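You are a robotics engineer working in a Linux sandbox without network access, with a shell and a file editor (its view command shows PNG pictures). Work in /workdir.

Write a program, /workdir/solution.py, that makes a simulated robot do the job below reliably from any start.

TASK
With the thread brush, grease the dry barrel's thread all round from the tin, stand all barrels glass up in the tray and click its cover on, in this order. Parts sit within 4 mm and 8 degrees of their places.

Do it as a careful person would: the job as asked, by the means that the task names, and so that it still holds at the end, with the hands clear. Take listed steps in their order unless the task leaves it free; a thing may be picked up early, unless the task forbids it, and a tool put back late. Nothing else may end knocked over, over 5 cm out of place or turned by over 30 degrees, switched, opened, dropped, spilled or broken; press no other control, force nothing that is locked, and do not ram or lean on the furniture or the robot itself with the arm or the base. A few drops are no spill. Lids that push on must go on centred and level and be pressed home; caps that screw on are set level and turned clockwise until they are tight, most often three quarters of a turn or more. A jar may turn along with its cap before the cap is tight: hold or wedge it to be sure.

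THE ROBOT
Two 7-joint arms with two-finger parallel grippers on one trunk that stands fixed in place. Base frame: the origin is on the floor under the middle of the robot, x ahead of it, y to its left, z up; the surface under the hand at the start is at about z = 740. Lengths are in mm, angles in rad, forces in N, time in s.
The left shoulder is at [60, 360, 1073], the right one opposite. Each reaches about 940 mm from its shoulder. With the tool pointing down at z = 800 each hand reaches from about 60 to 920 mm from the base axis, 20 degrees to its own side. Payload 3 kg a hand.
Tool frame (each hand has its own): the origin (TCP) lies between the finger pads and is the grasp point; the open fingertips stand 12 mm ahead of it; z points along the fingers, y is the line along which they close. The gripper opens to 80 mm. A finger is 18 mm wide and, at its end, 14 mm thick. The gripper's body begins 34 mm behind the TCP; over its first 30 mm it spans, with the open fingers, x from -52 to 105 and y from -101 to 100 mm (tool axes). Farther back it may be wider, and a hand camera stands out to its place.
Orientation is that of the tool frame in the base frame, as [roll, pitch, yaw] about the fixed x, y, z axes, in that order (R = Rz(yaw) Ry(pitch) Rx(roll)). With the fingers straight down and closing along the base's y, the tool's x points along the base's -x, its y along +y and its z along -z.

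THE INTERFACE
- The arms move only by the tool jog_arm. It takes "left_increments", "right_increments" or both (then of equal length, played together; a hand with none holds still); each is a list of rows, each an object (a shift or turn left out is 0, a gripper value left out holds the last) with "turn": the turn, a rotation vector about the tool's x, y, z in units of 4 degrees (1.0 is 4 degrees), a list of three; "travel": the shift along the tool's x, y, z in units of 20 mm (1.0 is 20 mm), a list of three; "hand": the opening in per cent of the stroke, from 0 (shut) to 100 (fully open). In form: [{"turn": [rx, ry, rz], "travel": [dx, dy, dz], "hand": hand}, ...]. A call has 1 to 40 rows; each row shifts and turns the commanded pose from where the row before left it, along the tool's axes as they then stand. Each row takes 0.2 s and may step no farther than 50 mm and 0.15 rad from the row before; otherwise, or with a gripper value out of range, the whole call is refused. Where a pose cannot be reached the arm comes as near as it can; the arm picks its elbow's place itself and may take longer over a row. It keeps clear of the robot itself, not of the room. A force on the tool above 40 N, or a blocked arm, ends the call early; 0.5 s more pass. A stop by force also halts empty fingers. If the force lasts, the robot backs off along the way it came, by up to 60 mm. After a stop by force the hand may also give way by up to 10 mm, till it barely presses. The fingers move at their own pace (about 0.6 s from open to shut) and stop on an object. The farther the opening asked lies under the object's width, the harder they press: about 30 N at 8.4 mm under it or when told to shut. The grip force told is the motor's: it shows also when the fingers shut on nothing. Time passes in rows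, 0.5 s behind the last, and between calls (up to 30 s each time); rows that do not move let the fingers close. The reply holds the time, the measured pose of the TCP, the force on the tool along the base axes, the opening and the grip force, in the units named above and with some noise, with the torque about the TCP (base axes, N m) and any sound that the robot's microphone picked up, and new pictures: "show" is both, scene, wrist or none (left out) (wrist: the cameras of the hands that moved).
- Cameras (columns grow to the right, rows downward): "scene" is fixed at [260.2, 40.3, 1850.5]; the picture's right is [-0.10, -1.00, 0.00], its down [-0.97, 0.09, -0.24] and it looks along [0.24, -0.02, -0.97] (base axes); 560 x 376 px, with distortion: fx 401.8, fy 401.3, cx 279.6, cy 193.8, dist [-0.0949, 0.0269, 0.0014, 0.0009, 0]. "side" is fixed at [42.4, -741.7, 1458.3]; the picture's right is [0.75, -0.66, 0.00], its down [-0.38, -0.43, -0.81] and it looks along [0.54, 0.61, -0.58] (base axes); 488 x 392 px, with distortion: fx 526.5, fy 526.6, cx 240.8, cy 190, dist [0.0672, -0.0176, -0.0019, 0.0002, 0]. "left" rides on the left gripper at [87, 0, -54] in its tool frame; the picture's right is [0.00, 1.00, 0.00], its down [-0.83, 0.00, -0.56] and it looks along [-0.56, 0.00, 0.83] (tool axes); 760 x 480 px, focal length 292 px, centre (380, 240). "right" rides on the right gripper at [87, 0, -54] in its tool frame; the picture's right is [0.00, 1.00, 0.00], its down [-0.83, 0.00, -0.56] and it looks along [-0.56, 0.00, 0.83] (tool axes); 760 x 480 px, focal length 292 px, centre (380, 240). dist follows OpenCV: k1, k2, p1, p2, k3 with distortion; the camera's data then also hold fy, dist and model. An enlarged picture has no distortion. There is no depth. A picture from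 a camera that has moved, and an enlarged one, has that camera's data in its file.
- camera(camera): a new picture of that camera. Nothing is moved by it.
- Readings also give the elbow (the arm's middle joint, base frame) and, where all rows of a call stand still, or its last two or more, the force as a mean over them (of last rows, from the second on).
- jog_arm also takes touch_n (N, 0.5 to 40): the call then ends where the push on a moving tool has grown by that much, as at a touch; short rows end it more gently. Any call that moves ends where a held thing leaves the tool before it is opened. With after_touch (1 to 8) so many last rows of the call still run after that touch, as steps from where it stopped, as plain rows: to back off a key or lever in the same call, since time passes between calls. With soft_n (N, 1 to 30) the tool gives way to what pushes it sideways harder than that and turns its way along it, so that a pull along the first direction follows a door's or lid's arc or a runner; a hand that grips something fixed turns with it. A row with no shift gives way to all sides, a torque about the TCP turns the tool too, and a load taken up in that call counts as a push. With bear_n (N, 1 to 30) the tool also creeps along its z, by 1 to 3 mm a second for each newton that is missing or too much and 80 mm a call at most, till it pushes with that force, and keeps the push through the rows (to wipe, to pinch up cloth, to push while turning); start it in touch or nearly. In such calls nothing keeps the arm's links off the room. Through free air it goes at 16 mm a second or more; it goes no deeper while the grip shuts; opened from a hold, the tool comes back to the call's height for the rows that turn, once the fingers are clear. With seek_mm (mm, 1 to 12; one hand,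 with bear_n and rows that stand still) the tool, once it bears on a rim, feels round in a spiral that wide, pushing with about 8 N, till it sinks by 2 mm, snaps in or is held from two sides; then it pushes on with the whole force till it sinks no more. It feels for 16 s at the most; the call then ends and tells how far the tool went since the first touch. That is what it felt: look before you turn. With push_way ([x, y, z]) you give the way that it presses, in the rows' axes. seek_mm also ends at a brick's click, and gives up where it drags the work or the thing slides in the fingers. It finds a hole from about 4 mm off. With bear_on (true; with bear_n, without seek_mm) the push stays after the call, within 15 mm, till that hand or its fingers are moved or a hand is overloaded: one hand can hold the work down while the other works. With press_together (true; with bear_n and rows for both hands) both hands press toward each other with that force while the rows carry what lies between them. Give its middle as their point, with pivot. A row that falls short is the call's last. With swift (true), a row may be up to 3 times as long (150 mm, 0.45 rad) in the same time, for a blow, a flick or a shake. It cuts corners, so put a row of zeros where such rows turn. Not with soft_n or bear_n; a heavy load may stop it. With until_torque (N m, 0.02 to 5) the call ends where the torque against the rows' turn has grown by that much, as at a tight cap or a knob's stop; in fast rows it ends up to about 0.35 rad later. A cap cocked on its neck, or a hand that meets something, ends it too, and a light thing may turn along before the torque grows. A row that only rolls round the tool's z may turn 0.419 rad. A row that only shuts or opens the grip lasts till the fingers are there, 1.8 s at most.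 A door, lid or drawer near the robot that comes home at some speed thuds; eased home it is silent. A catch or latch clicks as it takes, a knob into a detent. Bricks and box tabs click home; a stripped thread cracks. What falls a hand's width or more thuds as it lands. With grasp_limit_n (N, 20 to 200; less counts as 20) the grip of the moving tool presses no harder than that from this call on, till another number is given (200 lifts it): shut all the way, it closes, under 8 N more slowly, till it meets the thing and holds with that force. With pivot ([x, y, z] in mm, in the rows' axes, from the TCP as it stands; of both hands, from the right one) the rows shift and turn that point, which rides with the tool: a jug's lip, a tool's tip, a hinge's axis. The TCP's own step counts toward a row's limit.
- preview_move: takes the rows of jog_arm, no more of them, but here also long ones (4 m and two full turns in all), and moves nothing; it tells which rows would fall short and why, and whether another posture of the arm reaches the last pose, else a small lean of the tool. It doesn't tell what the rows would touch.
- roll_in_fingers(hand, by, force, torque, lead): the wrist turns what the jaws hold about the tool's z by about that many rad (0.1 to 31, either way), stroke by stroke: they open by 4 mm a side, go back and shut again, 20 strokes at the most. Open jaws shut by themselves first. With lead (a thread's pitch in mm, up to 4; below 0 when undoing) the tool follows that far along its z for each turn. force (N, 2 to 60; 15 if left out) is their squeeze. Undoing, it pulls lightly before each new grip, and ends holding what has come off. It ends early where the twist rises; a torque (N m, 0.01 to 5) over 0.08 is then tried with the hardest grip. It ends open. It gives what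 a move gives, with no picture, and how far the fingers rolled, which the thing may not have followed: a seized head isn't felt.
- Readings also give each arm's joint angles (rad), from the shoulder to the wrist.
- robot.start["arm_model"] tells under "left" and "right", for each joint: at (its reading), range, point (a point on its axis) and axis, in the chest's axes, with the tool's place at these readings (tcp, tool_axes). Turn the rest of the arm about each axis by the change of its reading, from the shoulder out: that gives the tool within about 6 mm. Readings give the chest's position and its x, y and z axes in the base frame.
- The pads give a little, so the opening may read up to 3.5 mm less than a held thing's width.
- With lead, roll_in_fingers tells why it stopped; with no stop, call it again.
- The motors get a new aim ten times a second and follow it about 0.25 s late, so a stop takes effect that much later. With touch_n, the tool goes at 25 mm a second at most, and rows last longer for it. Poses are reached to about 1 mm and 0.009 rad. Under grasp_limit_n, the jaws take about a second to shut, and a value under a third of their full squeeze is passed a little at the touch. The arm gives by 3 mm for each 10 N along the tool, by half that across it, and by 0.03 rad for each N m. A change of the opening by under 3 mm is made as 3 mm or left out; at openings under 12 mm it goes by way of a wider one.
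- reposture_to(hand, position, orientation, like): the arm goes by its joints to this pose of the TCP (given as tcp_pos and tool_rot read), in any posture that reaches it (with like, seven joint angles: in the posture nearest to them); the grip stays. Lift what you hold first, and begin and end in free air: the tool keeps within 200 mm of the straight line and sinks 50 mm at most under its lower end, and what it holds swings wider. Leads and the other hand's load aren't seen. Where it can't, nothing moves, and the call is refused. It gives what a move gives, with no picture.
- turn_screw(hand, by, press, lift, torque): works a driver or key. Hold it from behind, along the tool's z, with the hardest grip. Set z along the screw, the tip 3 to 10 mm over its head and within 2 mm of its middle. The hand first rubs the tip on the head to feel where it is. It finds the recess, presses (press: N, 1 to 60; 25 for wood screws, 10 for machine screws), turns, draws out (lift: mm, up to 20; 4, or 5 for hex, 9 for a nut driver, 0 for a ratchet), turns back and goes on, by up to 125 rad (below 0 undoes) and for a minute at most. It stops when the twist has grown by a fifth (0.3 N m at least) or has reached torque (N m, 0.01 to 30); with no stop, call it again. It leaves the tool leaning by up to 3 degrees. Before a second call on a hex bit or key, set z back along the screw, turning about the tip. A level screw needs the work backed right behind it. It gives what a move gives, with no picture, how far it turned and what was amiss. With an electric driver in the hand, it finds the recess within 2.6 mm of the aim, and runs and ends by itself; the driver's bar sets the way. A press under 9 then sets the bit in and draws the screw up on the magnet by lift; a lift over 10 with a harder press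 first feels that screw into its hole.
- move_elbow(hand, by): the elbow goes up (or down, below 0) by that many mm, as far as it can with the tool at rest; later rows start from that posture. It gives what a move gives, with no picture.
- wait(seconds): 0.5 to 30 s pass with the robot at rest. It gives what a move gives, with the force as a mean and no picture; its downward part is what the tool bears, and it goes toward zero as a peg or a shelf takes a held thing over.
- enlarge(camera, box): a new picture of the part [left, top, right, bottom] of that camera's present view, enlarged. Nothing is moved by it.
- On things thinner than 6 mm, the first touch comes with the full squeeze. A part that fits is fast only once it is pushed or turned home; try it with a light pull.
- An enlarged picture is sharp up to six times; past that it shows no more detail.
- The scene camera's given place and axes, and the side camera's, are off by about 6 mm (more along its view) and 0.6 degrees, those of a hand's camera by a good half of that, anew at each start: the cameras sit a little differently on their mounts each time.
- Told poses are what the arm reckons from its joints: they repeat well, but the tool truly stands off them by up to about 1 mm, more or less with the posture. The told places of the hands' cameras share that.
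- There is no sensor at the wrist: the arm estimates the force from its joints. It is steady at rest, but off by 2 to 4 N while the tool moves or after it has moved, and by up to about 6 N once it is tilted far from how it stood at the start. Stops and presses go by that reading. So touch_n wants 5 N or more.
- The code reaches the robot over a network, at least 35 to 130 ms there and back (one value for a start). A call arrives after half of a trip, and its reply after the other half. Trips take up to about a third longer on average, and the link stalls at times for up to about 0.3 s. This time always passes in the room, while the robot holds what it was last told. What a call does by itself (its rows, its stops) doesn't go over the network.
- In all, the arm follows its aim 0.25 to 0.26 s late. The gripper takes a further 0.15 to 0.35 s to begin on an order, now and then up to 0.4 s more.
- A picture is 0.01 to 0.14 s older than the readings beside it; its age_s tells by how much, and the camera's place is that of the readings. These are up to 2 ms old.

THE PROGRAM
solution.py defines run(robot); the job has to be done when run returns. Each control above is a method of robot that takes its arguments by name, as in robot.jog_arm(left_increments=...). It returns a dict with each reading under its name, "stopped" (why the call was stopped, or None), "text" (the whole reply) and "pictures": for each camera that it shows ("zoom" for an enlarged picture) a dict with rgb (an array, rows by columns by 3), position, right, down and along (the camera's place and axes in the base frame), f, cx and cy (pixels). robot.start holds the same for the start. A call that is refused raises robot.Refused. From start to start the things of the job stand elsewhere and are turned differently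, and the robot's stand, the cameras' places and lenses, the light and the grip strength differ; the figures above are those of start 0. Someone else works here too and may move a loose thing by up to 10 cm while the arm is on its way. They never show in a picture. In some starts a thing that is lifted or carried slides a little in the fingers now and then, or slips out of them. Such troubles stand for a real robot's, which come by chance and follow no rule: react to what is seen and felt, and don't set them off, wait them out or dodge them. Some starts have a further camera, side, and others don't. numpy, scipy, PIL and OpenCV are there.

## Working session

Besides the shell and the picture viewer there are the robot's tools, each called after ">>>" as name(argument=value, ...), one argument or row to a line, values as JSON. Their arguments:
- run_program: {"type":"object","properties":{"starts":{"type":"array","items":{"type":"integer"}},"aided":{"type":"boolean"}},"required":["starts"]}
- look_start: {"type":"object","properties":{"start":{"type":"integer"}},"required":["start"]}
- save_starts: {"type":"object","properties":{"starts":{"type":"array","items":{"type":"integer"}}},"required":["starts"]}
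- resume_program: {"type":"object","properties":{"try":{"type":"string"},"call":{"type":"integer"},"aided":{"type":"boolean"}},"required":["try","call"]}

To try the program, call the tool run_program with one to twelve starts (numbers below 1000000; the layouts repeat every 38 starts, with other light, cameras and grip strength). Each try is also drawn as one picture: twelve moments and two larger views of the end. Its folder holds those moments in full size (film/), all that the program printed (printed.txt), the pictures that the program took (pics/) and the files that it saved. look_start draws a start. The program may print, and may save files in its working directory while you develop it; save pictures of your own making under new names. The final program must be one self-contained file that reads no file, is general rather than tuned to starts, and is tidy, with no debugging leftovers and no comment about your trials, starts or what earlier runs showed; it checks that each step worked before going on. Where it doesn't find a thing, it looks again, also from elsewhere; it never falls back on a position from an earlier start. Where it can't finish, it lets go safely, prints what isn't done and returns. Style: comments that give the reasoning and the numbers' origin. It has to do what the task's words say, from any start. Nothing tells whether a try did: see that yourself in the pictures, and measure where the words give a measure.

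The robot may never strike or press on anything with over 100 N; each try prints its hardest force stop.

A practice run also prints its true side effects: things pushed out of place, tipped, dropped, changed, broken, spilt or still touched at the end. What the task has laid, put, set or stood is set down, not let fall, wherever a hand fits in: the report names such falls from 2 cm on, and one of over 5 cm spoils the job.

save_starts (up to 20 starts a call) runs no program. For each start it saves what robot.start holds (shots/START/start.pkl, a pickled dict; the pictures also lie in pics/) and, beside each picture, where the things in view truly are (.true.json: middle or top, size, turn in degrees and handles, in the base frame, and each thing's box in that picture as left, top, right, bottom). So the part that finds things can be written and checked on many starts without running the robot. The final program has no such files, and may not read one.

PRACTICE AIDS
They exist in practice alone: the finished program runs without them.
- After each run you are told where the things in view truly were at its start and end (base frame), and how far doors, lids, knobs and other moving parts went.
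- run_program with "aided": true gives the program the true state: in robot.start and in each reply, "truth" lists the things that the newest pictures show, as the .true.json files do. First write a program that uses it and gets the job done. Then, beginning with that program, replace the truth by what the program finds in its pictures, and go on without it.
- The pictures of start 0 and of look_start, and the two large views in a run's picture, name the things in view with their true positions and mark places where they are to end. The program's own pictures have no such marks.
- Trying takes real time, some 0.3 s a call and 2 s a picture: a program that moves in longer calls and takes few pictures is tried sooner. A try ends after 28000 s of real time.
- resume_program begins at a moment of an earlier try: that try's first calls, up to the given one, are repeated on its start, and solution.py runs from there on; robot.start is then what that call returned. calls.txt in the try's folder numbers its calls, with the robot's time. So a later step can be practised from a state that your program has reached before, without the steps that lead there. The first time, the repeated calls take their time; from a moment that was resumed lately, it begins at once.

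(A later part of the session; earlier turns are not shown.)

```bash
cd /workdir; tail -n +131 lay.txt | sed 's/\[24, 24, 36\]//; s/{((24.0, 24.0, 36.0), 0, (752.0, 788.0))}//' | grep -v leaflet | cut -c1-260
```

```text
    thread brush [620, -95, 774] [210, 9, 8] 90.0 0 [769.0, 779.0] 
    fb 7 [(559, -127), (812, 72), (901, 55), (620, 186), (775, 272), (869, 274), (718, 271)] 
--- 16 [618.0, 287.5, 1082.9] [594.0, -297.3, 1023.1] [0.2, 0.0, 1073.1] ['scene', 'right', 'left', 'side'] [ 458.6  -79.5 1875. ]
    dry barrel [576, 62, 770]  -69.0 0 [752.0, 788.0] 
    grease tin [630, -250, 762] [61, 61, 20] -102.0 0 [752.0, 772.0] 
    lot hole plate [725, 65, 754] [103, 205, 4] -94.0 0 [752.0, 756.0] 
    small blister tray [736, -143, 763] [188, 98, 22] 90.0 0 [752.0, 774.0] 
    small clear cover [738, -517, 762] [195, 105, 45] -14.0 0 [740.0, 785.0] 
    thread brush [570, -195, 774] [210, 9, 8] 90.0 0 [769.0, 779.0] 
    fb 7 [(587, -44), (645, -45), (710, 3), (806, 175), (827, -51), (854, 11), (624, 156)] 
--- 17 [505.3, 237.3, 1041.4] [596.8, -221.4, 1010.3] [-0.1, 0.0, 1073.0] ['scene', 'right', 'left', 'side'] [ 207.    73.8 2135. ]
    dry barrel [563, 107, 770]  53.0 0 [752.0, 788.0] 
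    grease tin [640, -285, 762] [61, 61, 20] -90.0 0 [752.0, 772.0] 
    lot hole plate [725, 65, 754] [103, 205, 4] -94.0 0 [752.0, 756.0] 
    small blister tray [722, -136, 763] [188, 98, 22] 168.0 0 [752.0, 774.0] 
    small clear cover [705, -540, 762] [195, 105, 45] 25.0 0 [740.0, 785.0] 
    thread brush [570, -195, 774] [210, 9, 8] 90.0 0 [769.0, 779.0] 
    fb 7 [(795, -5), (714, 174), (569, -32), (709, -23), (527, 22), (797, 160), (845, -8)] 
--- 18 [414.1, 585.3, 1023.2] [416.2, -324.8, 1004.4] [0.2, -0.1, 1072.9] ['scene', 'right', 'left', 'side'] [ 374.7 -430.1 1985.4]
    dry barrel [668, -127, 770]  -71.0 0 [752.0, 788.0] 
    grease tin [647, -316, 762] [61, 61, 20] -80.0 0 [752.0, 772.0] 
    small blister tray [758, -252, 763] [188, 98, 22] 90.0 0 [752.0, 774.0] 
    small clear cover [802, -552, 762] [195, 105, 45] 141.0 0 [740.0, 785.0] 
    thread brush [570, -245, 774] [210, 9, 8] 90.0 0 [769.0, 779.0] 
    fb 7 [(852, -157), (774, -100), (855, 112), (672, 115), (824, -78), (587, -22), (756, 120)] 
--- 19 [577.6, 251.4, 1050.6] [589.6, -265.6, 1047.5] [0.1, -0.1, 1073.0] ['scene', 'right', 'left', 'side'] [ 280.6  -59.4 2196.6]
    dry barrel [545, 46, 770]  -79.0 0 [752.0, 788.0] 
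    grease tin [659, -253, 762] [61, 61, 20] -81.0 0 [752.0, 772.0] 
    lot hole plate [653, 85, 754] [103, 205, 4] -80.0 0 [752.0, 756.0] 
    small blister tray [686, -136, 763] [188, 98, 22] 9.0 0 [752.0, 774.0] 
    small clear cover [702, -517, 762] [195, 105, 45] -79.0 0 [740.0, 785.0] 
    thread brush [520, -195, 774] [210, 9, 8] 90.0 0 [769.0, 779.0] 
    fb 7 [(621, 192), (576, -26), (723, -31), (723, 189), (506, -57), (800, 157), (637, -32)] 
--- 20 [638.0, 274.2, 1041.3] [587.8, -375.6, 1092.9] [-0.0, 0.1, 1073.2] ['scene', 'right', 'left', 'side'] [ 347.  -195.3 1920.8]
    dry barrel [558, -19, 770]  -160.0 0 [752.0, 788.0] 
    grease tin [635, -282, 762] [61, 61, 20] -106.0 0 [752.0, 772.0] 
    lot hole plate [725, 65, 754] [103, 205, 4] -94.0 0 [752.0, 756.0] 
    small blister tray [738, -118, 763] [188, 98, 22] -92.0 0 [752.0, 774.0] 
    small clear cover [898, -517, 762] [195, 105, 45] -133.0 0 [740.0, 785.0] 
    thread brush [570, -195, 774] [210, 9, 8] 90.0 0 [769.0, 779.0] 
    fb 7 [(515, -100), (625, -92), (734, -264), (562, 47), (835, -37), (780, 157), (644, -28)] 
--- 21 [559.2, 274.8, 1061.8] [541.3, -223.9, 1026.8] [-0.2, -0.0, 1072.9] ['scene', 'right', 'left', 'side'] [ 149.7 -124.1 2105.1]
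    dry barrel [612, -54, 770]  -19.0 0 [752.0, 788.0] 
    grease tin [690, -199, 762] [61, 61, 20] -88.0 0 [752.0, 772.0] 
    lot hole plate [675, 165, 754] [103, 205, 4] -94.0 0 [752.0, 756.0] 
    small blister tray [722, -47, 763] [188, 98, 22] -93.0 0 [752.0, 774.0] 
    small clear cover [685, -346, 762] [195, 105, 45] 15.0 0 [740.0, 785.0] 
    thread brush [520, -95, 774] [210, 9, 8] 90.0 0 [769.0, 779.0] 
    fb 7 [(722, 78), (624, 23), (523, 250), (653, 271), (525, 96), (584, -110), (525, 145)] 
--- 22 [624.1, 207.0, 1045.5] [491.7, -284.1, 1085.7] [-0.0, -0.1, 1072.9] ['scene', 'right', 'left', 'side'] [ 435.5 -188.6 1788.9]
    dry barrel [690, -242, 770]  -109.0 0 [752.0, 788.0] 
    grease tin [609, -241, 762] [61, 61, 20] -80.0 0 [752.0, 772.0] 
    lot hole plate [625, 115, 754] [103, 205, 4] -94.0 0 [752.0, 756.0] 
    small blister tray [641, -72, 763] [188, 98, 22] -93.0 0 [752.0, 774.0] 
    small clear cover [625, -385, 762] [195, 105, 45] 3.0 0 [740.0, 785.0] 
    thread brush [470, -145, 774] [210, 9, 8] 90.0 0 [769.0, 779.0] 
    fb 7 [(439, -79), (556, -116), (508, -73), (715, 207), (586, 217), (667, 211), (539, -18)] 
--- 23 [526.9, 243.0, 1031.0] [562.5, -255.1, 1032.6] [-0.1, 0.1, 1073.1] ['scene', 'right', 'left', 'side'] [ 299.3 -182.1 1798.7]
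    dry barrel [477, 269, 770]  47.0 0 [752.0, 788.0] 
    grease tin [542, -176, 762] [61, 61, 20] -101.0 0 [752.0, 772.0] 
    lot hole plate [625, 165, 754] [103, 205, 4] -94.0 0 [752.0, 756.0] 
    small blister tray [680, -123, 763] [188, 98, 22] -66.0 0 [752.0, 774.0] 
    small clear cover [566, -388, 762] [195, 105, 45] -114.0 0 [740.0, 785.0] 
    thread brush [470, -95, 774] [210, 9, 8] 90.0 0 [769.0, 779.0] 
    fb 7 [(705, 279), (406, 25), (412, -108), (563, -40), (475, 198), (646, 23), (629, 262)] 
--- 24 [646.9, 195.4, 1071.6] [642.1, -254.8, 1078.5] [0.0, 0.0, 1073.1] ['scene', 'right', 'left', 'side'] [ 395.4  -64.5 1832.2]
    dry barrel [611, -34, 770]  -80.0 0 [752.0, 788.0] 
    grease tin [651, -181, 762] [61, 61, 20] -90.0 0 [752.0, 772.0] 
    lot hole plate [716, 63, 754] [103, 205, 4] -95.0 0 [752.0, 756.0] 
    small blister tray [776, -196, 763] [188, 98, 22] -100.0 0 [752.0, 774.0] 
    small clear cover [769, -470, 762] [195, 105, 45] -26.0 0 [740.0, 785.0] 
    thread brush [570, -195, 774] [210, 9, 8] 90.0 0 [769.0, 779.0] 
    fb 7 [(672, -48), (746, 160), (608, -88), (548, 32), (663, 161), (830, 67), (798, 171)] 
--- 25 [505.8, 282.8, 1096.3] [632.9, -193.9, 1024.2] [0.2, 0.0, 1073.0] ['scene', 'right', 'left', 'side'] [ 520.1  223.2 1744.5]
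    dry barrel [608, 211, 770]  166.0 0 [752.0, 788.0] 
    grease tin [545, -224, 762] [61, 61, 20] -85.0 0 [752.0, 772.0] 
    lot hole plate [625, 115, 754] [103, 205, 4] -94.0 0 [752.0, 756.0] 
    small blister tray [671, -83, 763] [188, 98, 22] 74.0 0 [752.0, 774.0] 
    small clear cover [531, -406, 762] [195, 105, 45] -1.0 0 [740.0, 785.0] 
    thread brush [470, -145, 774] [210, 9, 8] 90.0 0 [769.0, 779.0] 
    fb 7 [(541, 22), (465, 165), (565, -131), (751, 216), (417, 21), (467, 63), (541, -69)] 
--- 26 [611.1, 131.4, 1040.8] [460.6, -315.0, 1040.9] [-0.1, 0.1, 1073.0] ['scene', 'right', 'left', 'side'] [ 272.5 -169.5 1779.4]
    dry barrel [593, -189, 770]  -103.0 0 [752.0, 788.0] 
    grease tin [580, -283, 762] [61, 61, 20] -105.0 0 [752.0, 772.0] 
    lot hole plate [675, 65, 754] [103, 205, 4] -94.0 0 [752.0, 756.0] 
    small blister tray [711, -193, 763] [188, 98, 22] -90.0 0 [752.0, 774.0] 
    small clear cover [702, -470, 762] [195, 105, 45] 177.0 0 [740.0, 785.0] 
    thread brush [520, -195, 774] [210, 9, 8] 90.0 0 [769.0, 779.0] 
    fb 7 [(439, -189), (594, -121), (698, -48), (538, 90), (529, -18), (527, 151), (732, 156)] {((24.0, 24.0, 36.0), 0, (740.0, 776.0)), ((24.0, 24.0, 36.0), 0, (752.0, 788.0))}
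--- 27 [582.0, 148.7, 1096.8] [525.5, -262.2, 1043.5] [0.0, 0.2, 1073.0] ['scene', 'right', 'left', 'side'] [ 636.  -160.2 1852. ]
    dry barrel [699, -243, 770]  14.0 0 [752.0, 788.0] 
    grease tin [530, -240, 762] [61, 61, 20] -95.0 0 [752.0, 772.0] 
    lot hole plate [625, 115, 754] [103, 205, 4] -94.0 0 [752.0, 756.0] 
    small blister tray [642, -113, 763] [188, 98, 22] -90.0 0 [752.0, 774.0] 
    small clear cover [651, -437, 762] [195, 105, 45] -143.0 0 [740.0, 785.0] 
    thread brush [470, -145, 774] [210, 9, 8] 90.0 0 [769.0, 779.0] 
    fb 7 [(541, -138), (446, 78), (539, -48), (726, -115), (580, 219), (489, 133), (746, -16)] 
--- 28 [492.4, 152.4, 1093.7] [587.0, -356.5, 1097.4] [-0.1, -0.1, 1073.1] ['scene', 'right', 'left', 'side'] [ 336.3  -51.1 2191.3]
    dry barrel [755, -302, 770]  -122.0 0 [752.0, 788.0] 
    grease tin [648, -293, 762] [61, 61, 20] -84.0 0 [752.0, 772.0] 
    lot hole plate [725, 65, 754] [103, 205, 4] -94.0 0 [752.0, 756.0] 
    small blister tray [740, -145, 763] [188, 98, 22] -90.0 0 [752.0, 774.0] 
    small clear cover [799, -493, 762] [195, 105, 45] -39.0 0 [740.0, 785.0] 
    thread brush [570, -195, 774] [210, 9, 8] 90.0 0 [769.0, 779.0] 
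    fb 7 [(541, 19), (825, 171), (646, -223), (618, -130), (833, -206), (623, 167), (838, -119)] 
--- 29 [485.3, 263.7, 1023.9] [641.9, -267.6, 1064.0] [0.0, -0.1, 1073.0] ['scene', 'right', 'left', 'side'] [ 483.5  128.  1807.2]
    dry barrel [608, -39, 770]  8.0 0 [752.0, 788.0] 
    grease tin [591, -121, 762] [61, 61, 20] -92.0 0 [752.0, 772.0] 
    lot hole plate [675, 165, 754] [103, 205, 4] -94.0 0 [752.0, 756.0] 
    small blister tray [743, -24, 763] [188, 98, 22] -81.0 0 [752.0, 774.0] 
    small clear cover [619, -365, 762] [195, 105, 45] -161.0 0 [740.0, 785.0] 
    thread brush [520, -95, 774] [210, 9, 8] 90.0 0 [769.0, 779.0] 
    fb 7 [(842, 161), (520, 103), (487, -163), (766, 255), (729, -183), (515, 217), (593, 256)] {((24.0, 24.0, 36.0), 0, (752.0, 788.0)), ((24.0, 24.0, 36.0), 90, (735.0, 768.0))}
--- 30 [539.1, 283.2, 1011.2] [576.9, -174.5, 995.2] [-0.0, -0.1, 1073.0] ['scene', 'right', 'left', 'side'] [ 358.9  125.  2126.8]
    dry barrel [673, 182, 770]  91.0 0 [752.0, 788.0] 
    grease tin [775, -232, 762] [61, 61, 20] -114.0 0 [752.0, 772.0] 
    lot hole plate [775, 115, 754] [103, 205, 4] -94.0 0 [752.0, 756.0] 
    small blister tray [789, -88, 763] [188, 98, 22] 180.0 0 [752.0, 774.0] 
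    small clear cover [704, -413, 762] [195, 105, 45] -23.0 0 [740.0, 785.0] 
    thread brush [620, -145, 774] [210, 9, 8] 90.0 0 [769.0, 779.0] 
    fb 7 [(663, 12), (662, -36), (627, 173), (610, 34), (845, -243), (733, 199), (882, 215)] 
--- 31 [544.9, 297.7, 1027.5] [524.0, -181.0, 1025.5] [0.0, -0.0, 1073.1] ['scene', 'right', 'left', 'side'] [ 257.8   13.7 1783.2]
    dry barrel [618, 54, 770]  -56.0 0 [752.0, 788.0] 
    grease tin [609, -141, 762] [61, 61, 20] -88.0 0 [752.0, 772.0] 
    lot hole plate [675, 165, 754] [103, 205, 4] -94.0 0 [752.0, 756.0] 
    small blister tray [711, -51, 763] [188, 98, 22] -90.0 0 [752.0, 774.0] 
    small clear cover [663, -403, 762] [195, 105, 45] 33.0 0 [740.0, 785.0] 
    thread brush [520, -95, 774] [210, 9, 8] 90.0 0 [769.0, 779.0] 
    fb 7 [(554, 40), (724, 253), (512, 228), (794, -38), (439, -18), (644, 257), (704, 80)] {((24.0, 24.0, 36.0), 0, (752.0, 788.0)), ((24.0, 24.0, 36.0), 0, (740.0, 776.0))}
--- 32 [582.8, 257.7, 1015.1] [576.0, -216.1, 1060.0] [-0.0, -0.1, 1072.9] ['scene', 'right', 'left', 'side'] [ 583.1  -40.5 1835.6]
    dry barrel [571, -97, 770]  168.0 0 [752.0, 788.0] 
    grease tin [534, -182, 762] [61, 61, 20] -95.0 0 [752.0, 772.0] 
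    lot hole plate [636, 198, 754] [103, 205, 4] -95.0 0 [752.0, 756.0] 
    small blister tray [671, -55, 763] [188, 98, 22] -93.0 0 [752.0, 774.0] 
    small clear cover [617, -371, 762] [195, 105, 45] -164.0 0 [740.0, 785.0] 
    thread brush [470, -95, 774] [210, 9, 8] 90.0 0 [769.0, 779.0] 
    fb 7 [(550, 172), (390, -13), (697, -188), (518, 100), (665, 294), (481, 225), (585, 8)] {((24.0, 24.0, 36.0), 0, (752.0, 788.0)), ((24.0, 24.0, 36.0), 0, (740.0, 776.0))}
--- 33 [495.7, 163.6, 1093.7] [553.3, -385.5, 1093.0] [-0.0, 0.0, 1072.8] ['scene', 'right', 'left', 'side'] [ 357.9 -167.8 1905.6]
    dry barrel [663, 116, 770]  1.0 0 [752.0, 788.0] 
    grease tin [616, -307, 762] [61, 61, 20] -82.0 0 [752.0, 772.0] 
    lot hole plate [625, 15, 754] [103, 205, 4] -94.0 0 [752.0, 756.0] 
    small blister tray [674, -192, 763] [188, 98, 22] 173.0 0 [752.0, 774.0] 
    small clear cover [767, -554, 762] [195, 105, 45] -134.0 0 [740.0, 785.0] 
    thread brush [470, -245, 774] [210, 9, 8] 90.0 0 [769.0, 779.0] 
    fb 7 [(452, -68), (521, -194), (387, -171), (683, -82), (726, 98), (479, 87), (520, -69)] {((24.0, 24.0, 36.0), 0, (752.0, 788.0)), ((24.0, 24.0, 36.0), 0, (740.0, 776.0))}
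--- 34 [541.3, 348.5, 1024.7] [492.2, -172.5, 1063.9] [-0.1, 0.2, 1072.9] ['scene', 'right', 'left', 'side'] [ 341.8  -24.  1820.8]
    dry barrel [423, -112, 770]  -84.0 0 [752.0, 788.0] 
    grease tin [554, -139, 762] [61, 61, 20] -88.0 0 [752.0, 772.0] 
    lot hole plate [625, 215, 754] [103, 205, 4] -94.0 0 [752.0, 756.0] 
    small blister tray [623, 32, 763] [188, 98, 22] 95.0 0 [752.0, 774.0] 
    small clear cover [598, -336, 762] [195, 105, 45] 43.0 0 [740.0, 785.0] 
    thread brush [470, -45, 774] [210, 9, 8] 90.0 0 [769.0, 779.0] 
    fb 7 [(462, 145), (510, 112), (723, 118), (483, 239), (534, 28), (593, 334), (673, -110)] 
--- 35 [554.9, 152.2, 1014.3] [564.2, -351.2, 999.1] [-0.0, -0.0, 1073.0] ['scene', 'right', 'left', 'side'] [ 402.5   10.5 1825.7]
    dry barrel [589, -275, 770]  173.0 0 [752.0, 788.0] 
    grease tin [673, -267, 762] [61, 61, 20] -84.0 0 [752.0, 772.0] 
    lot hole plate [675, 65, 754] [103, 205, 4] -94.0 0 [752.0, 756.0] 
    small blister tray [771, -119, 763] [188, 98, 22] -92.0 0 [752.0, 774.0] 
    small clear cover [741, -489, 762] [195, 105, 45] 155.0 0 [740.0, 785.0] 
    thread brush [520, -195, 774] [210, 9, 8] 90.0 0 [769.0, 779.0] 
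    fb 7 [(666, 163), (631, -30), (515, 57), (835, 83), (633, -175), (746, 163), (797, 177)] {((24.0, 24.0, 36.0), 0, (752.0, 788.0)), ((24.0, 24.0, 36.0), 90, (739.0, 765.0))}
--- 36 [523.8, 305.8, 1070.1] [623.6, -232.3, 1070.0] [0.1, -0.1, 1072.9] ['scene', 'right', 'left', 'side'] [ 263.6  -98.7 1865.5]
    dry barrel [472, -45, 770]  160.0 0 [752.0, 788.0] 
    grease tin [483, -187, 762] [61, 61, 20] -108.0 0 [752.0, 772.0] 
    lot hole plate [575, 165, 754] [103, 205, 4] -94.0 0 [752.0, 756.0] 
    small blister tray [566, -9, 763] [188, 98, 22] -94.0 0 [752.0, 774.0] 
    small clear cover [586, -430, 762] [195, 105, 45] 130.0 0 [740.0, 785.0] 
    thread brush [420, -95, 774] [210, 9, 8] 90.0 0 [769.0, 779.0] 
    fb 7 [(374, -132), (457, 39), (673, 60), (681, 263), (386, 58), (432, 142), (676, -134)] 
--- 37 [604.2, 287.0, 1080.4] [572.9, -120.6, 1076.2] [0.0, 0.0, 1073.0] ['scene', 'right', 'left', 'side'] [ 836.2   52.6 2192.7]
    dry barrel [377, -109, 770]  -41.0 0 [752.0, 788.0] 
    grease tin [496, -140, 762] [61, 61, 20] -86.0 0 [752.0, 772.0] 
    lot hole plate [575, 215, 754] [103, 205, 4] -94.0 0 [752.0, 756.0] 
    small blister tray [590, 5, 763] [188, 98, 22] -90.0 0 [752.0, 774.0] 
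    small clear cover [673, -341, 762] [195, 105, 45] 123.0 0 [740.0, 785.0] 
    thread brush [420, -45, 774] [210, 9, 8] 90.0 0 [769.0, 779.0] 
    fb 7 [(468, 83), (388, 183), (482, -12), (473, 131), (612, -142), (613, 326), (443, 306)] 
```

```bash
cd /workdir; mkdir -p view; python3 -c "
from PIL import Image
import pickle
def sheet(ss,cam,name,cols=3):
    ims=[Image.fromarray(pickle.load(open(f'shots/{s}/start.pkl','rb'))['pictures'][cam]['rgb']) for s in ss]
    w=max(i.size[0] for i in ims);h=max(i.size[1] for i in ims)
    S=Image.new('RGB',(w*cols,h*((len(ims)+cols-1)//cols)))
    for i,im in enumerate(ims): S.paste(im,((i%cols)*w,(i//cols)*h))
    S.save(name)
sheet(range(0,12),'scene','view/sc0.png')
sheet(range(12,24),'scene','view/sc1.png')
sheet(range(24,38),'scene','view/sc2.png')
sheet(range(0,6),'right','view/r0.png',2)
"
```

```text
(no output)
```

View /workdir/view/sc0.png

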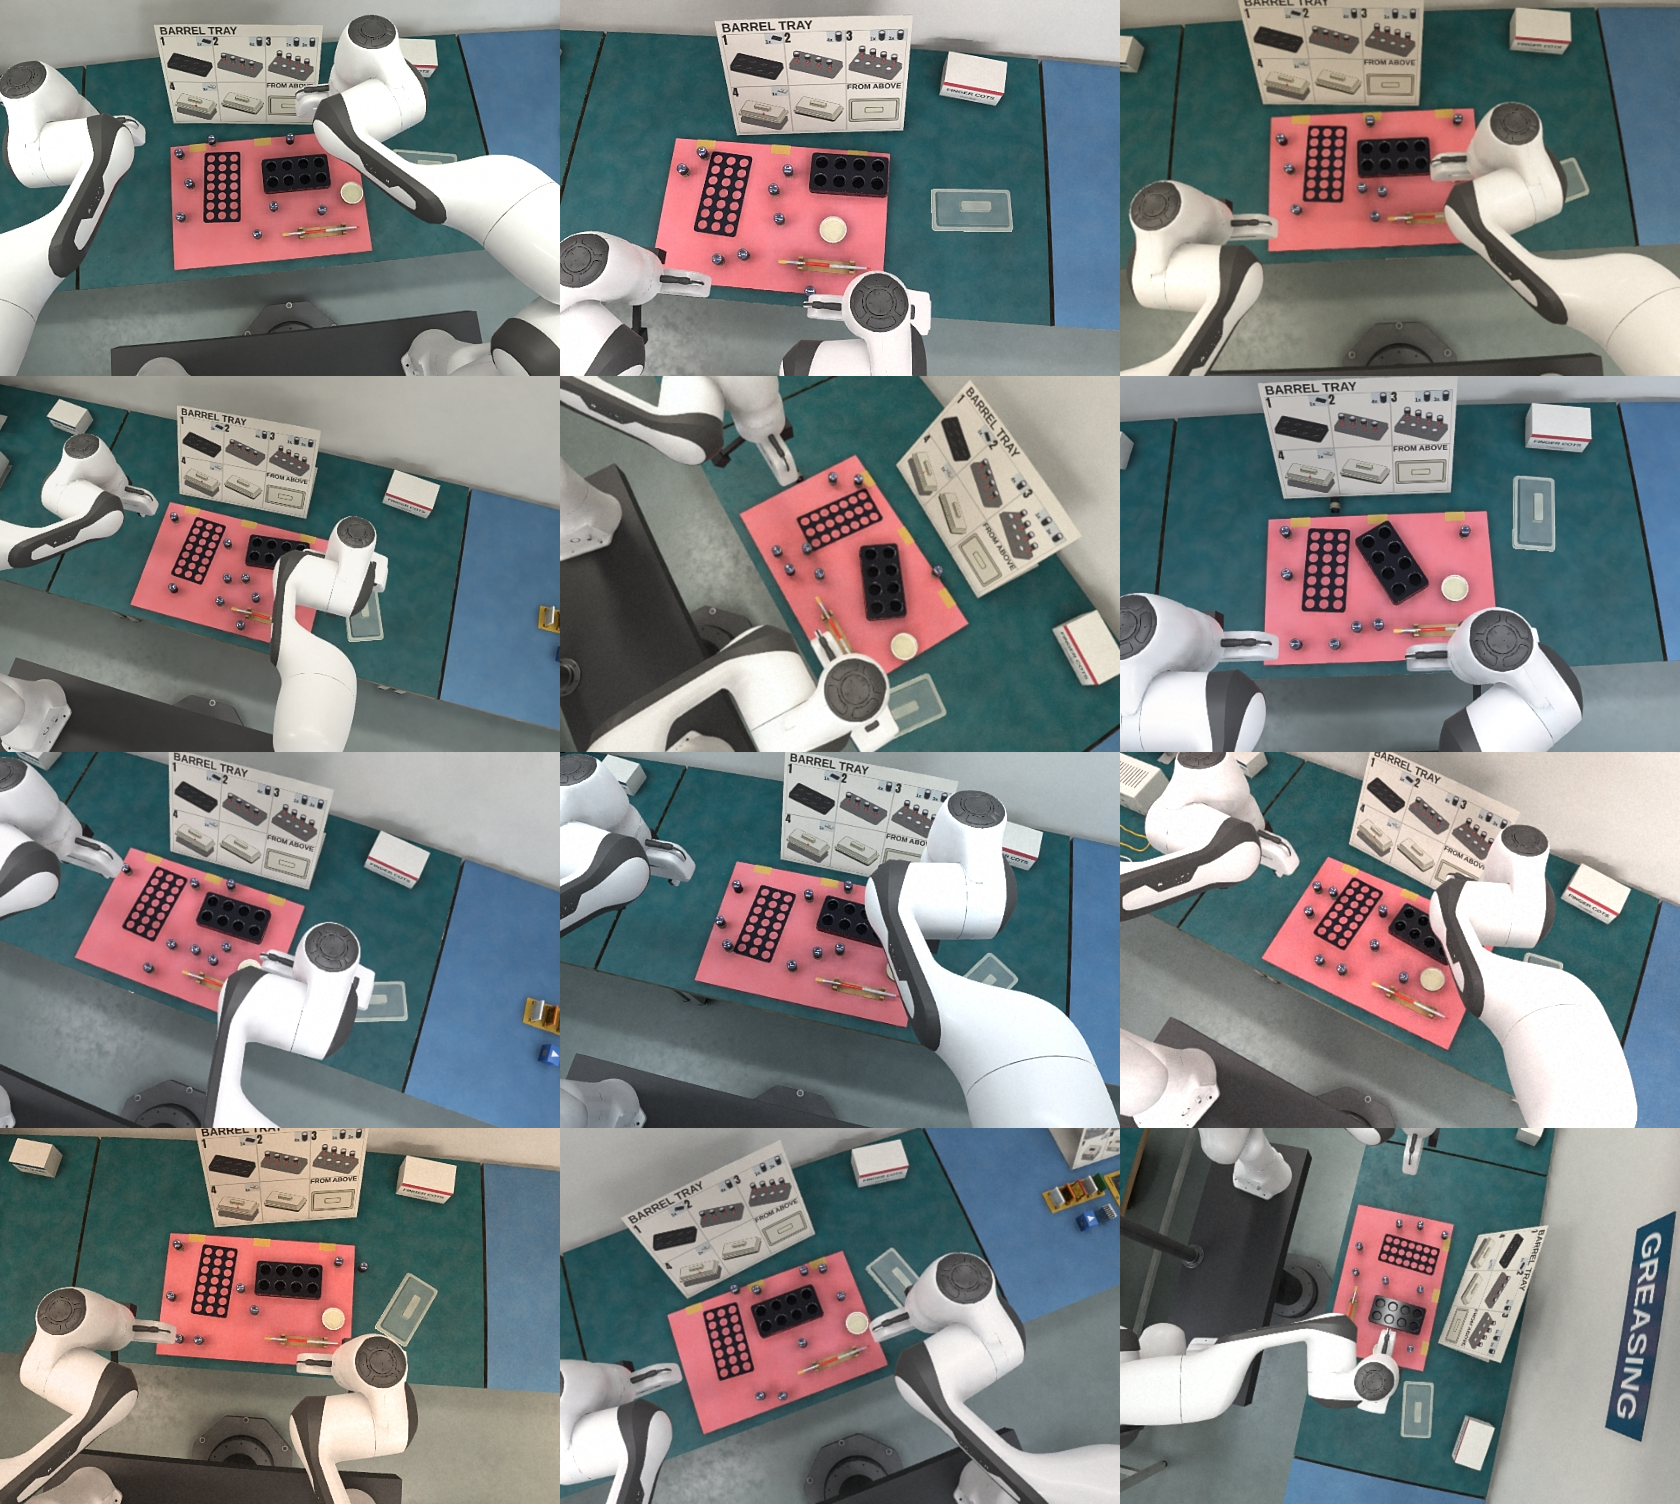

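View /workdir/view/sc1.png

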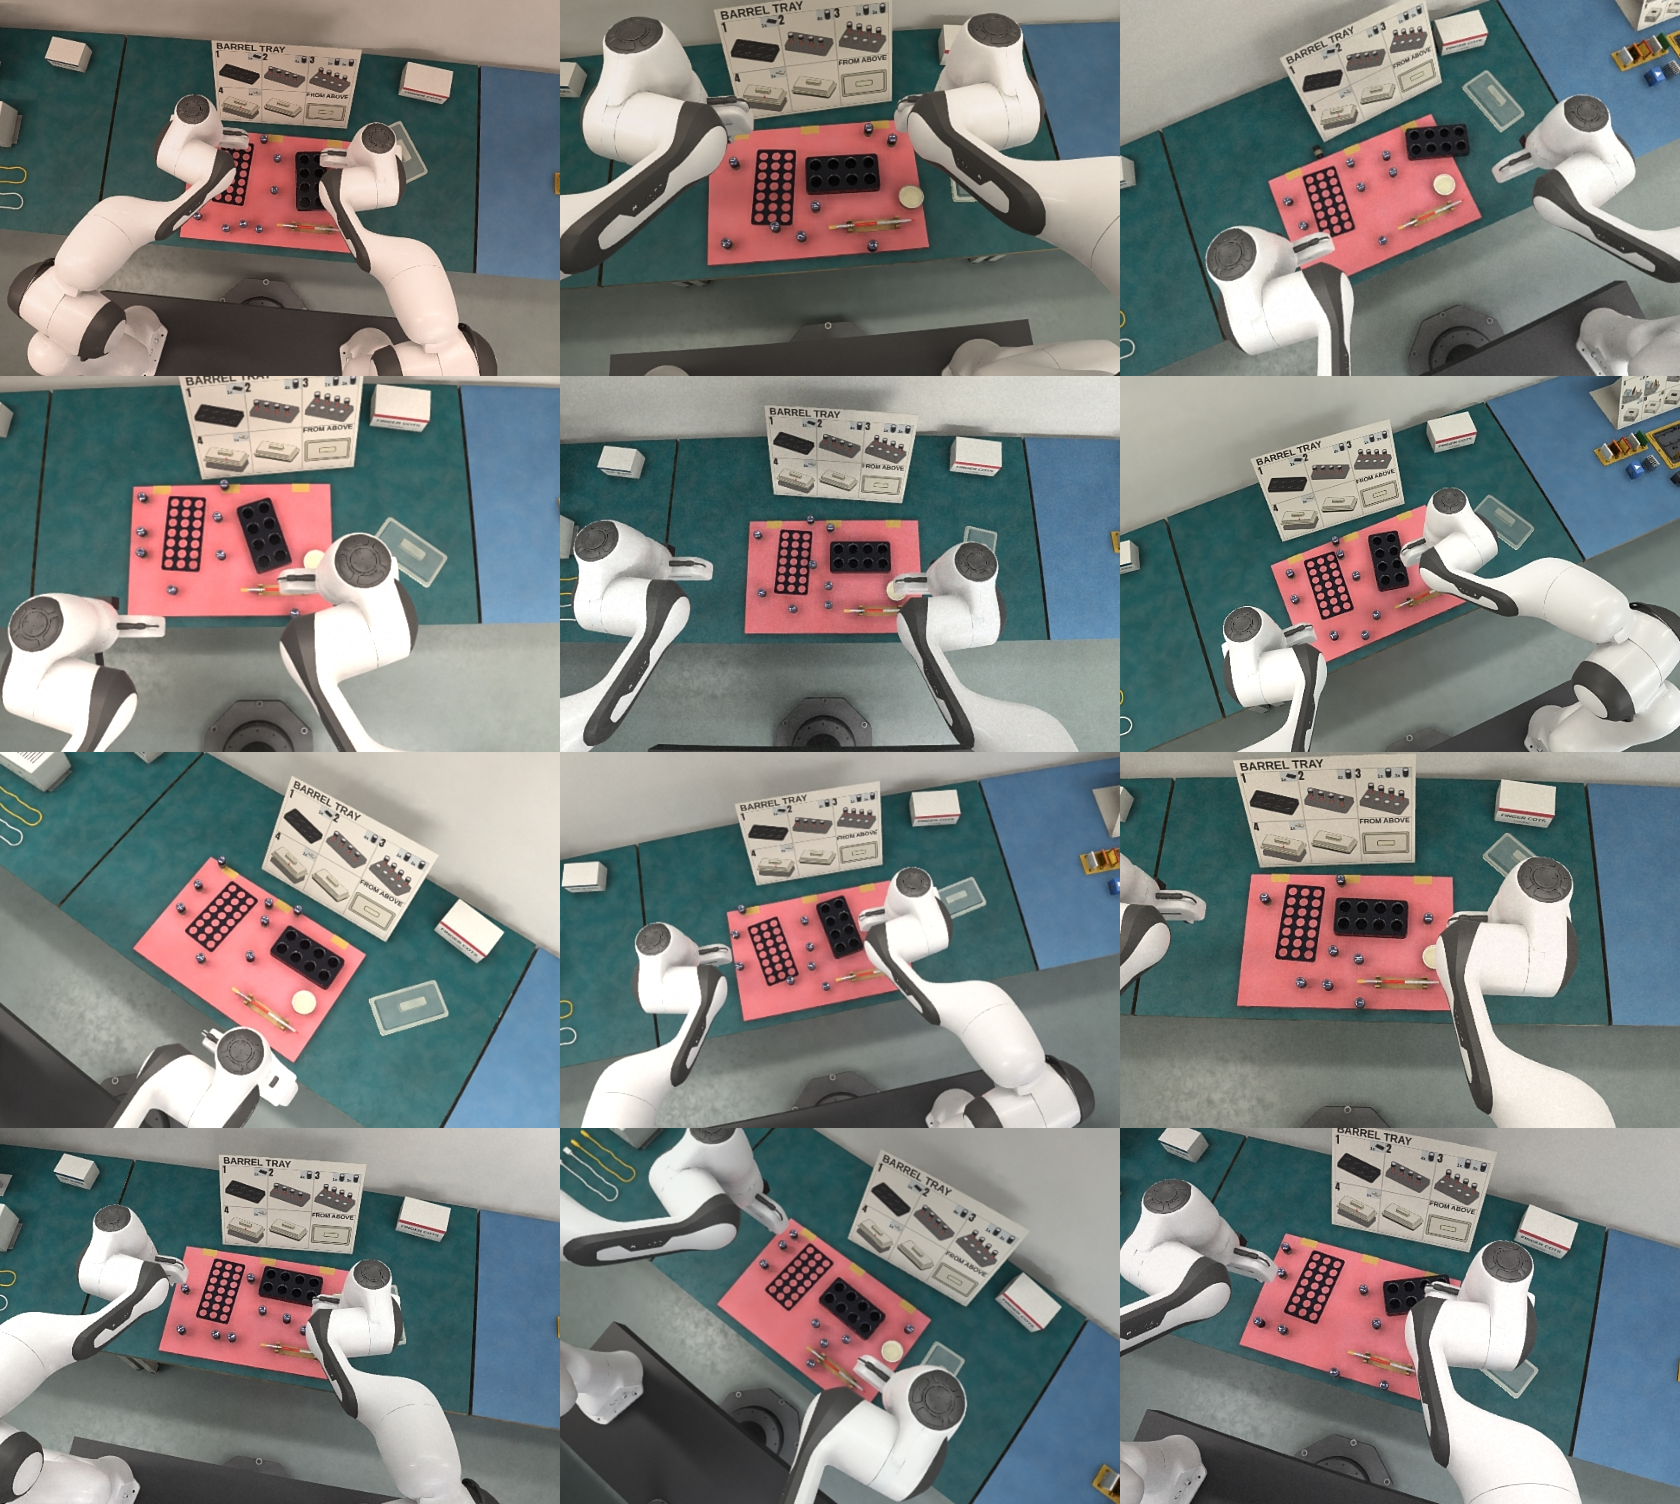

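View /workdir/view/sc2.png

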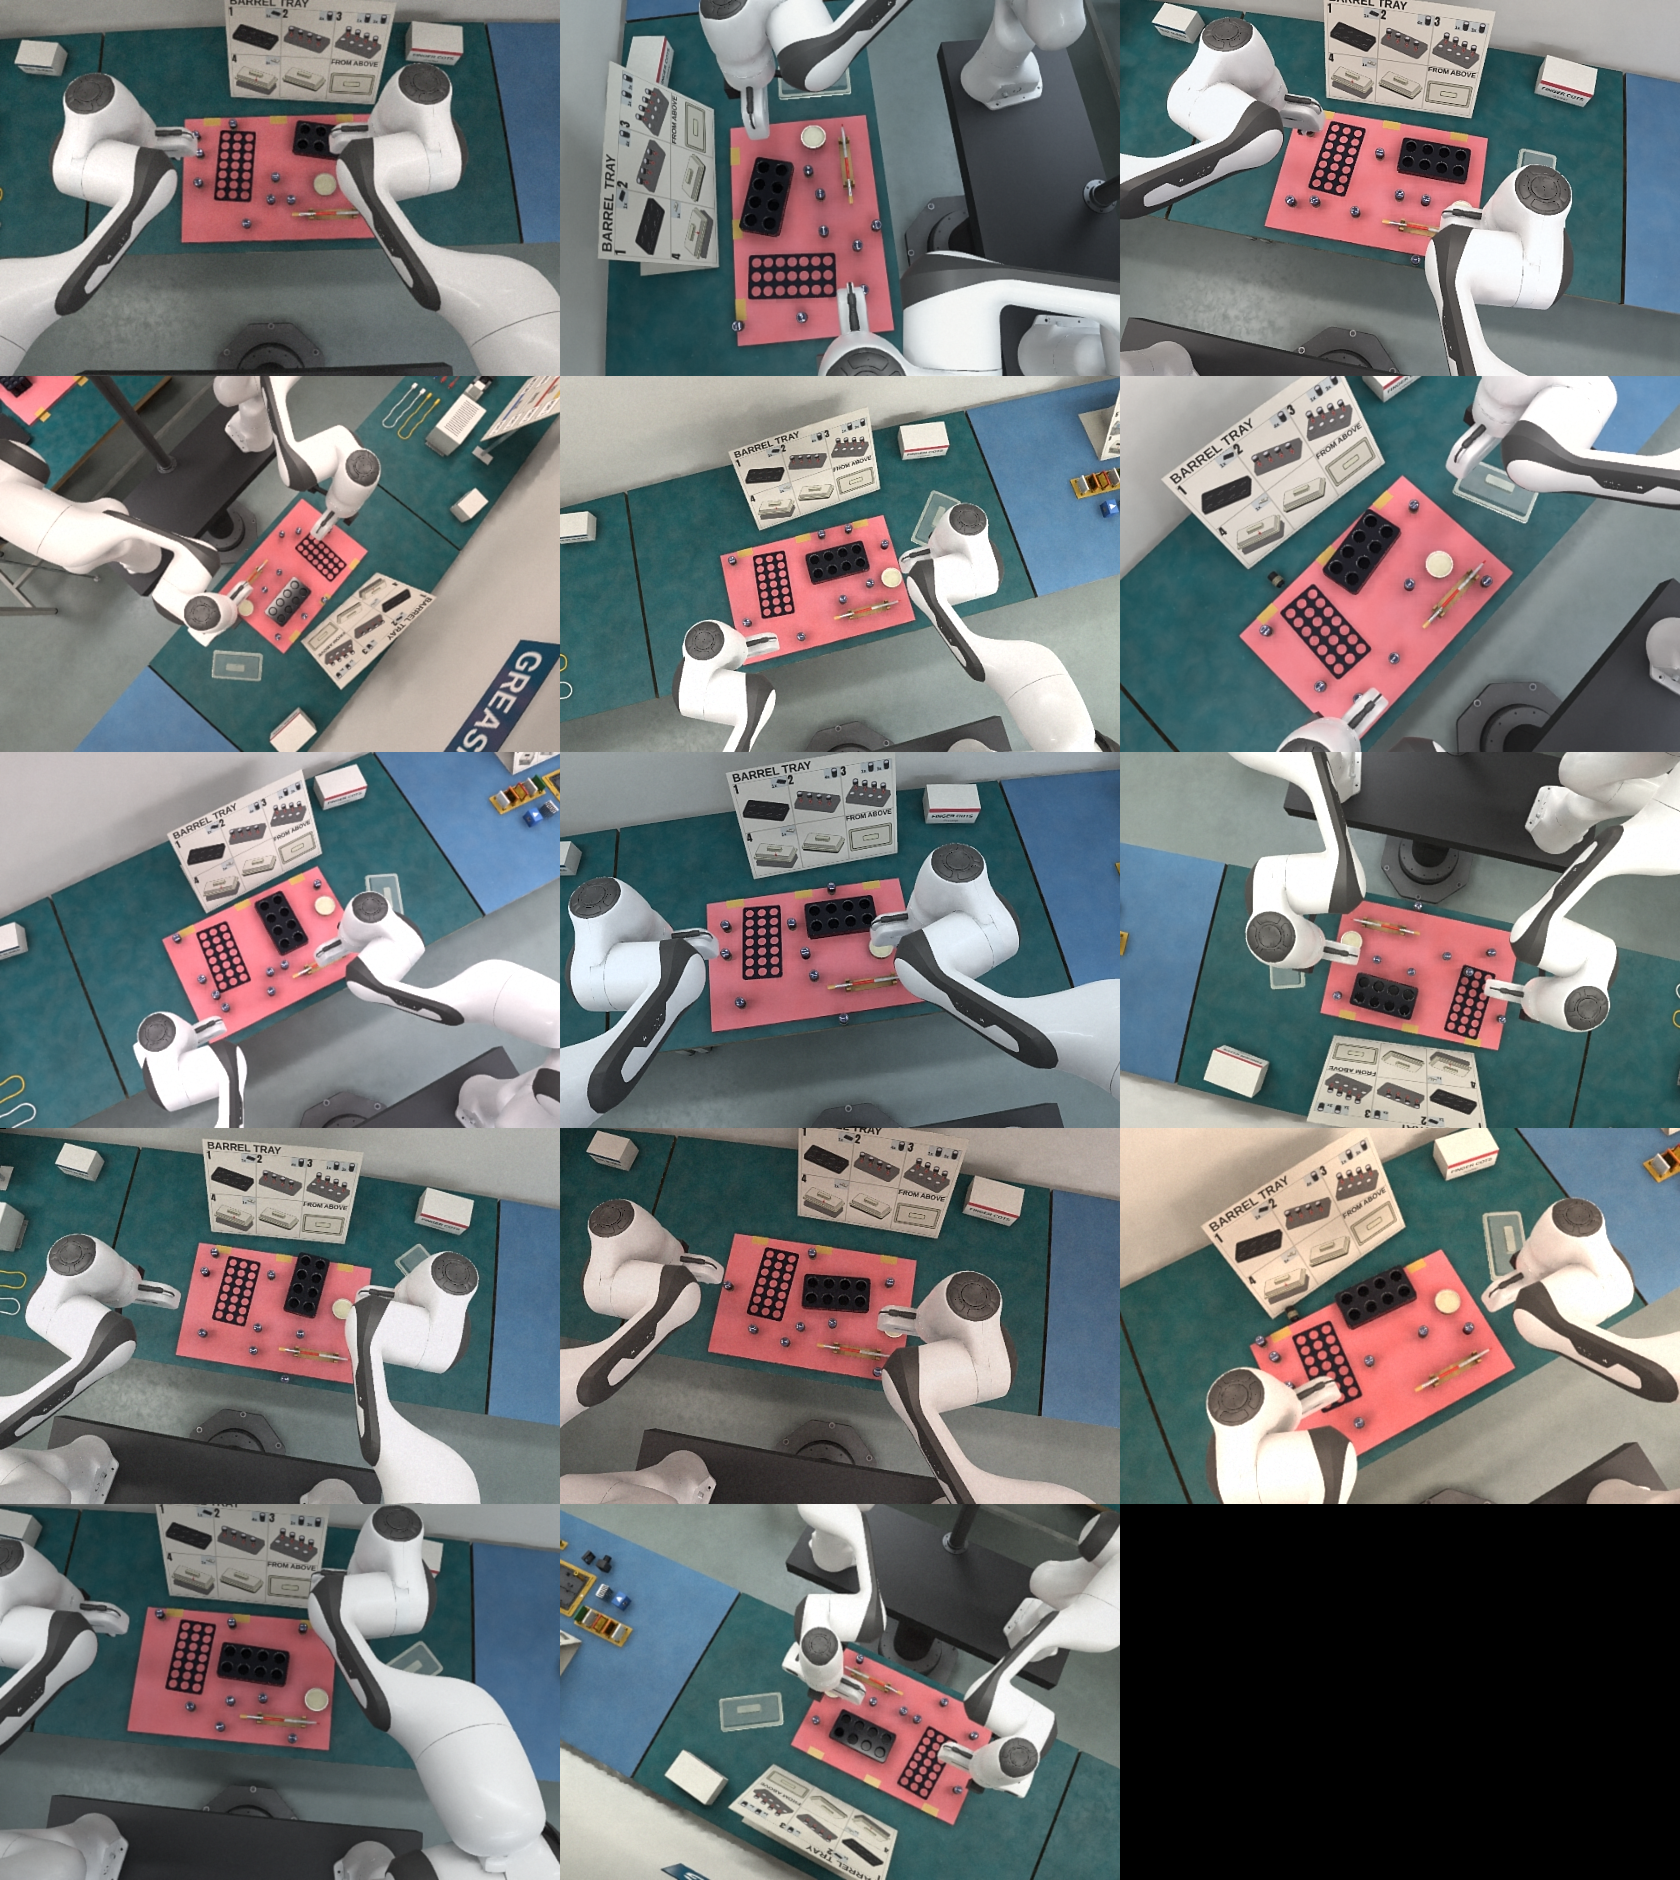

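View /workdir/view/r0.png

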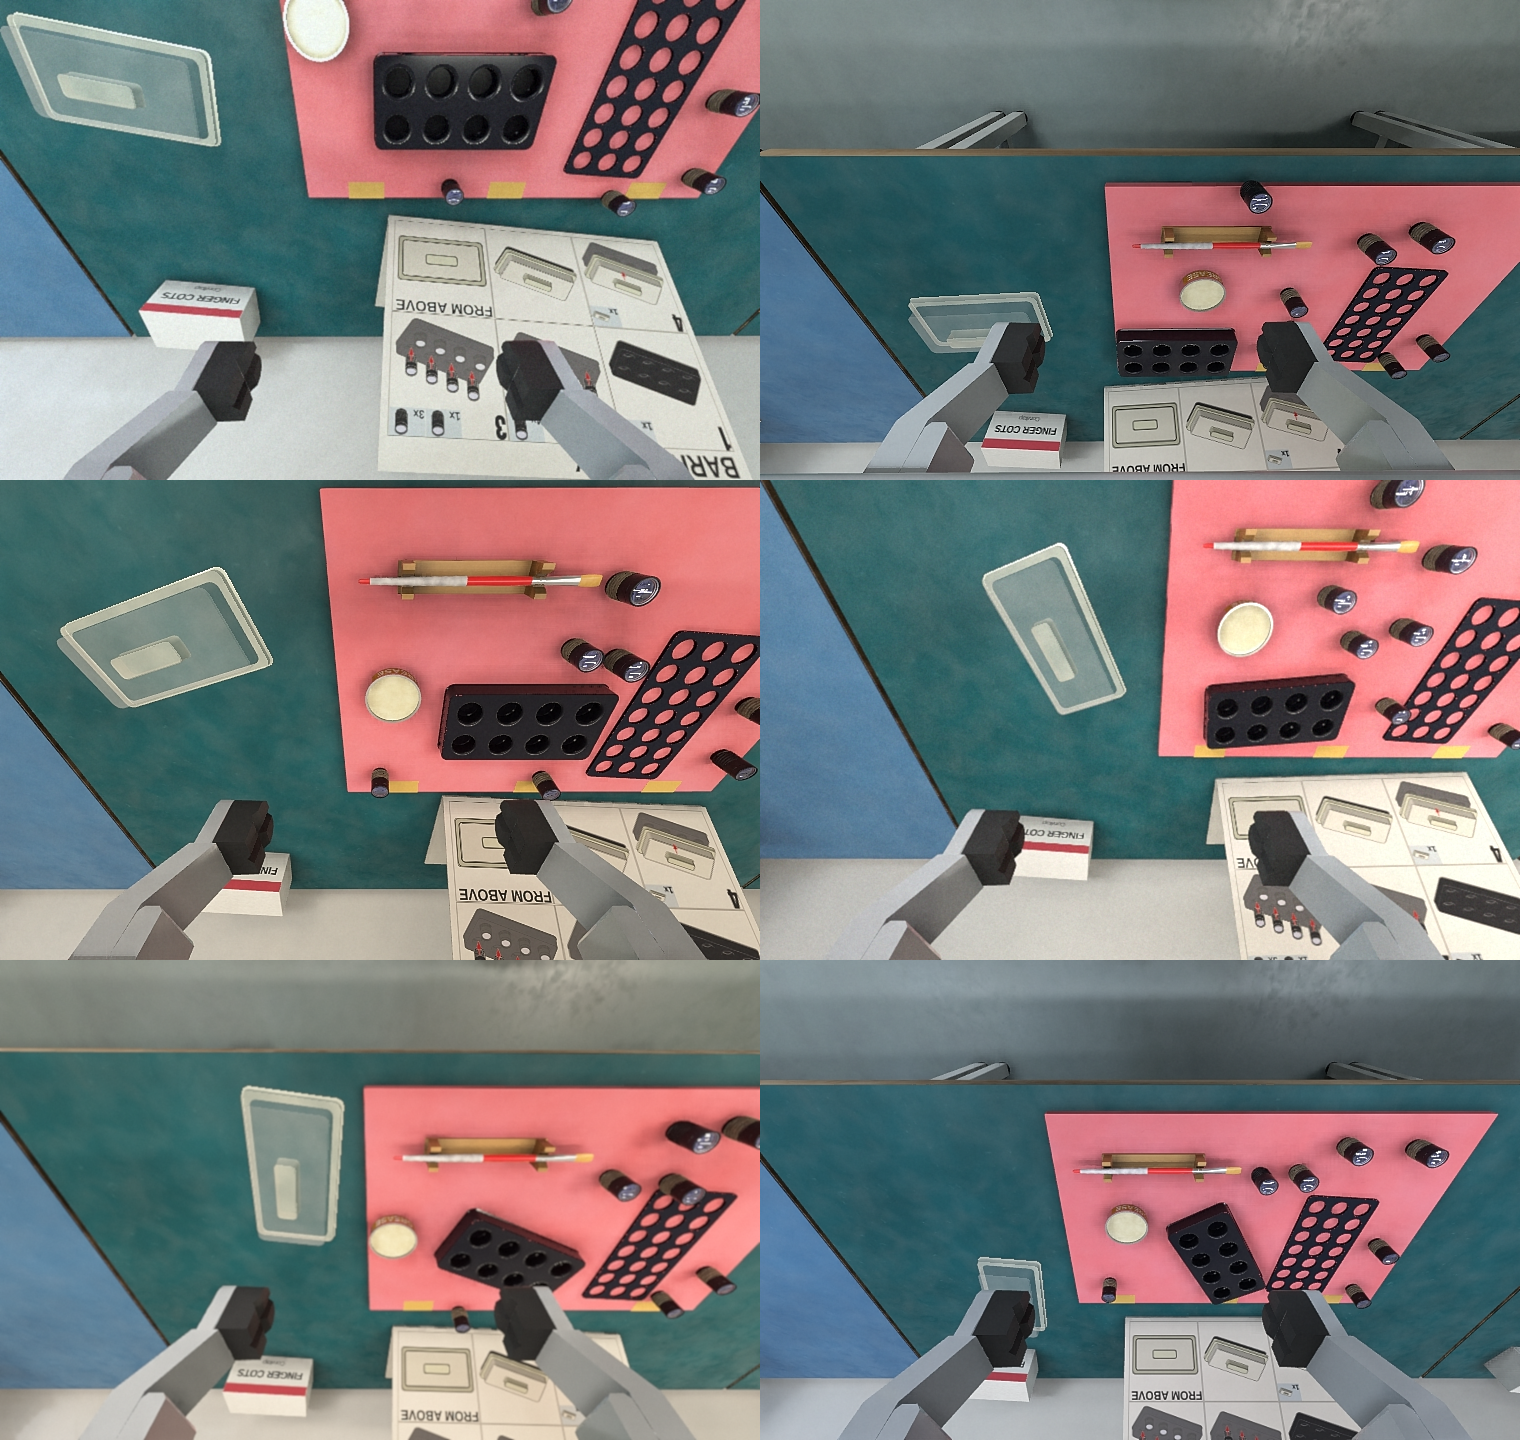

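>>> look_start(
  start=5,
)

```text
t: 0.0
left_tcp_pos: [501.7, 327.1, 1096.8]
left_tool_rot: [3.141, 0.0, -3.142]
left_wrist_force: [0.0, 0.0, 0.0]
left_moment: [0.0, 0.0, 0.0]
left_gripper_width: 80.0
left_finger_force: 0.1
left_joint angles: [-0.014, -0.337, 0.08, 2.361, 0.03, 1.115, 0.051]
left_elbow: [33.1, 353.0, 1398.0]
right_tcp_pos: [481.3, -63.0, 1045.2]
right_tool_rot: [-3.142, 0.0, 3.141]
right_wrist_force: [0.0, 0.0, 0.0]
right_moment: [0.0, 0.0, 0.0]
right_gripper_width: 80.0
right_finger_force: 0.0
right_joint angles: [0.52, -0.068, 0.093, 2.218, 0.007, 0.99, 0.609]
right_elbow: [109.0, -322.9, 1394.0]
chest position: [-0.0, -0.2, 1073.0]
chest axes: [[1.0, 0.0, 0.0], [0.0, 1.0, 0.0], [0.0, 0.0, 1.0]]
pictures: runs/003_start5/pics/000_scene.png, runs/003_start5/pics/000_right.png, runs/003_start5/pics/000_left.png, runs/003_start5/pics/000_side.png
```

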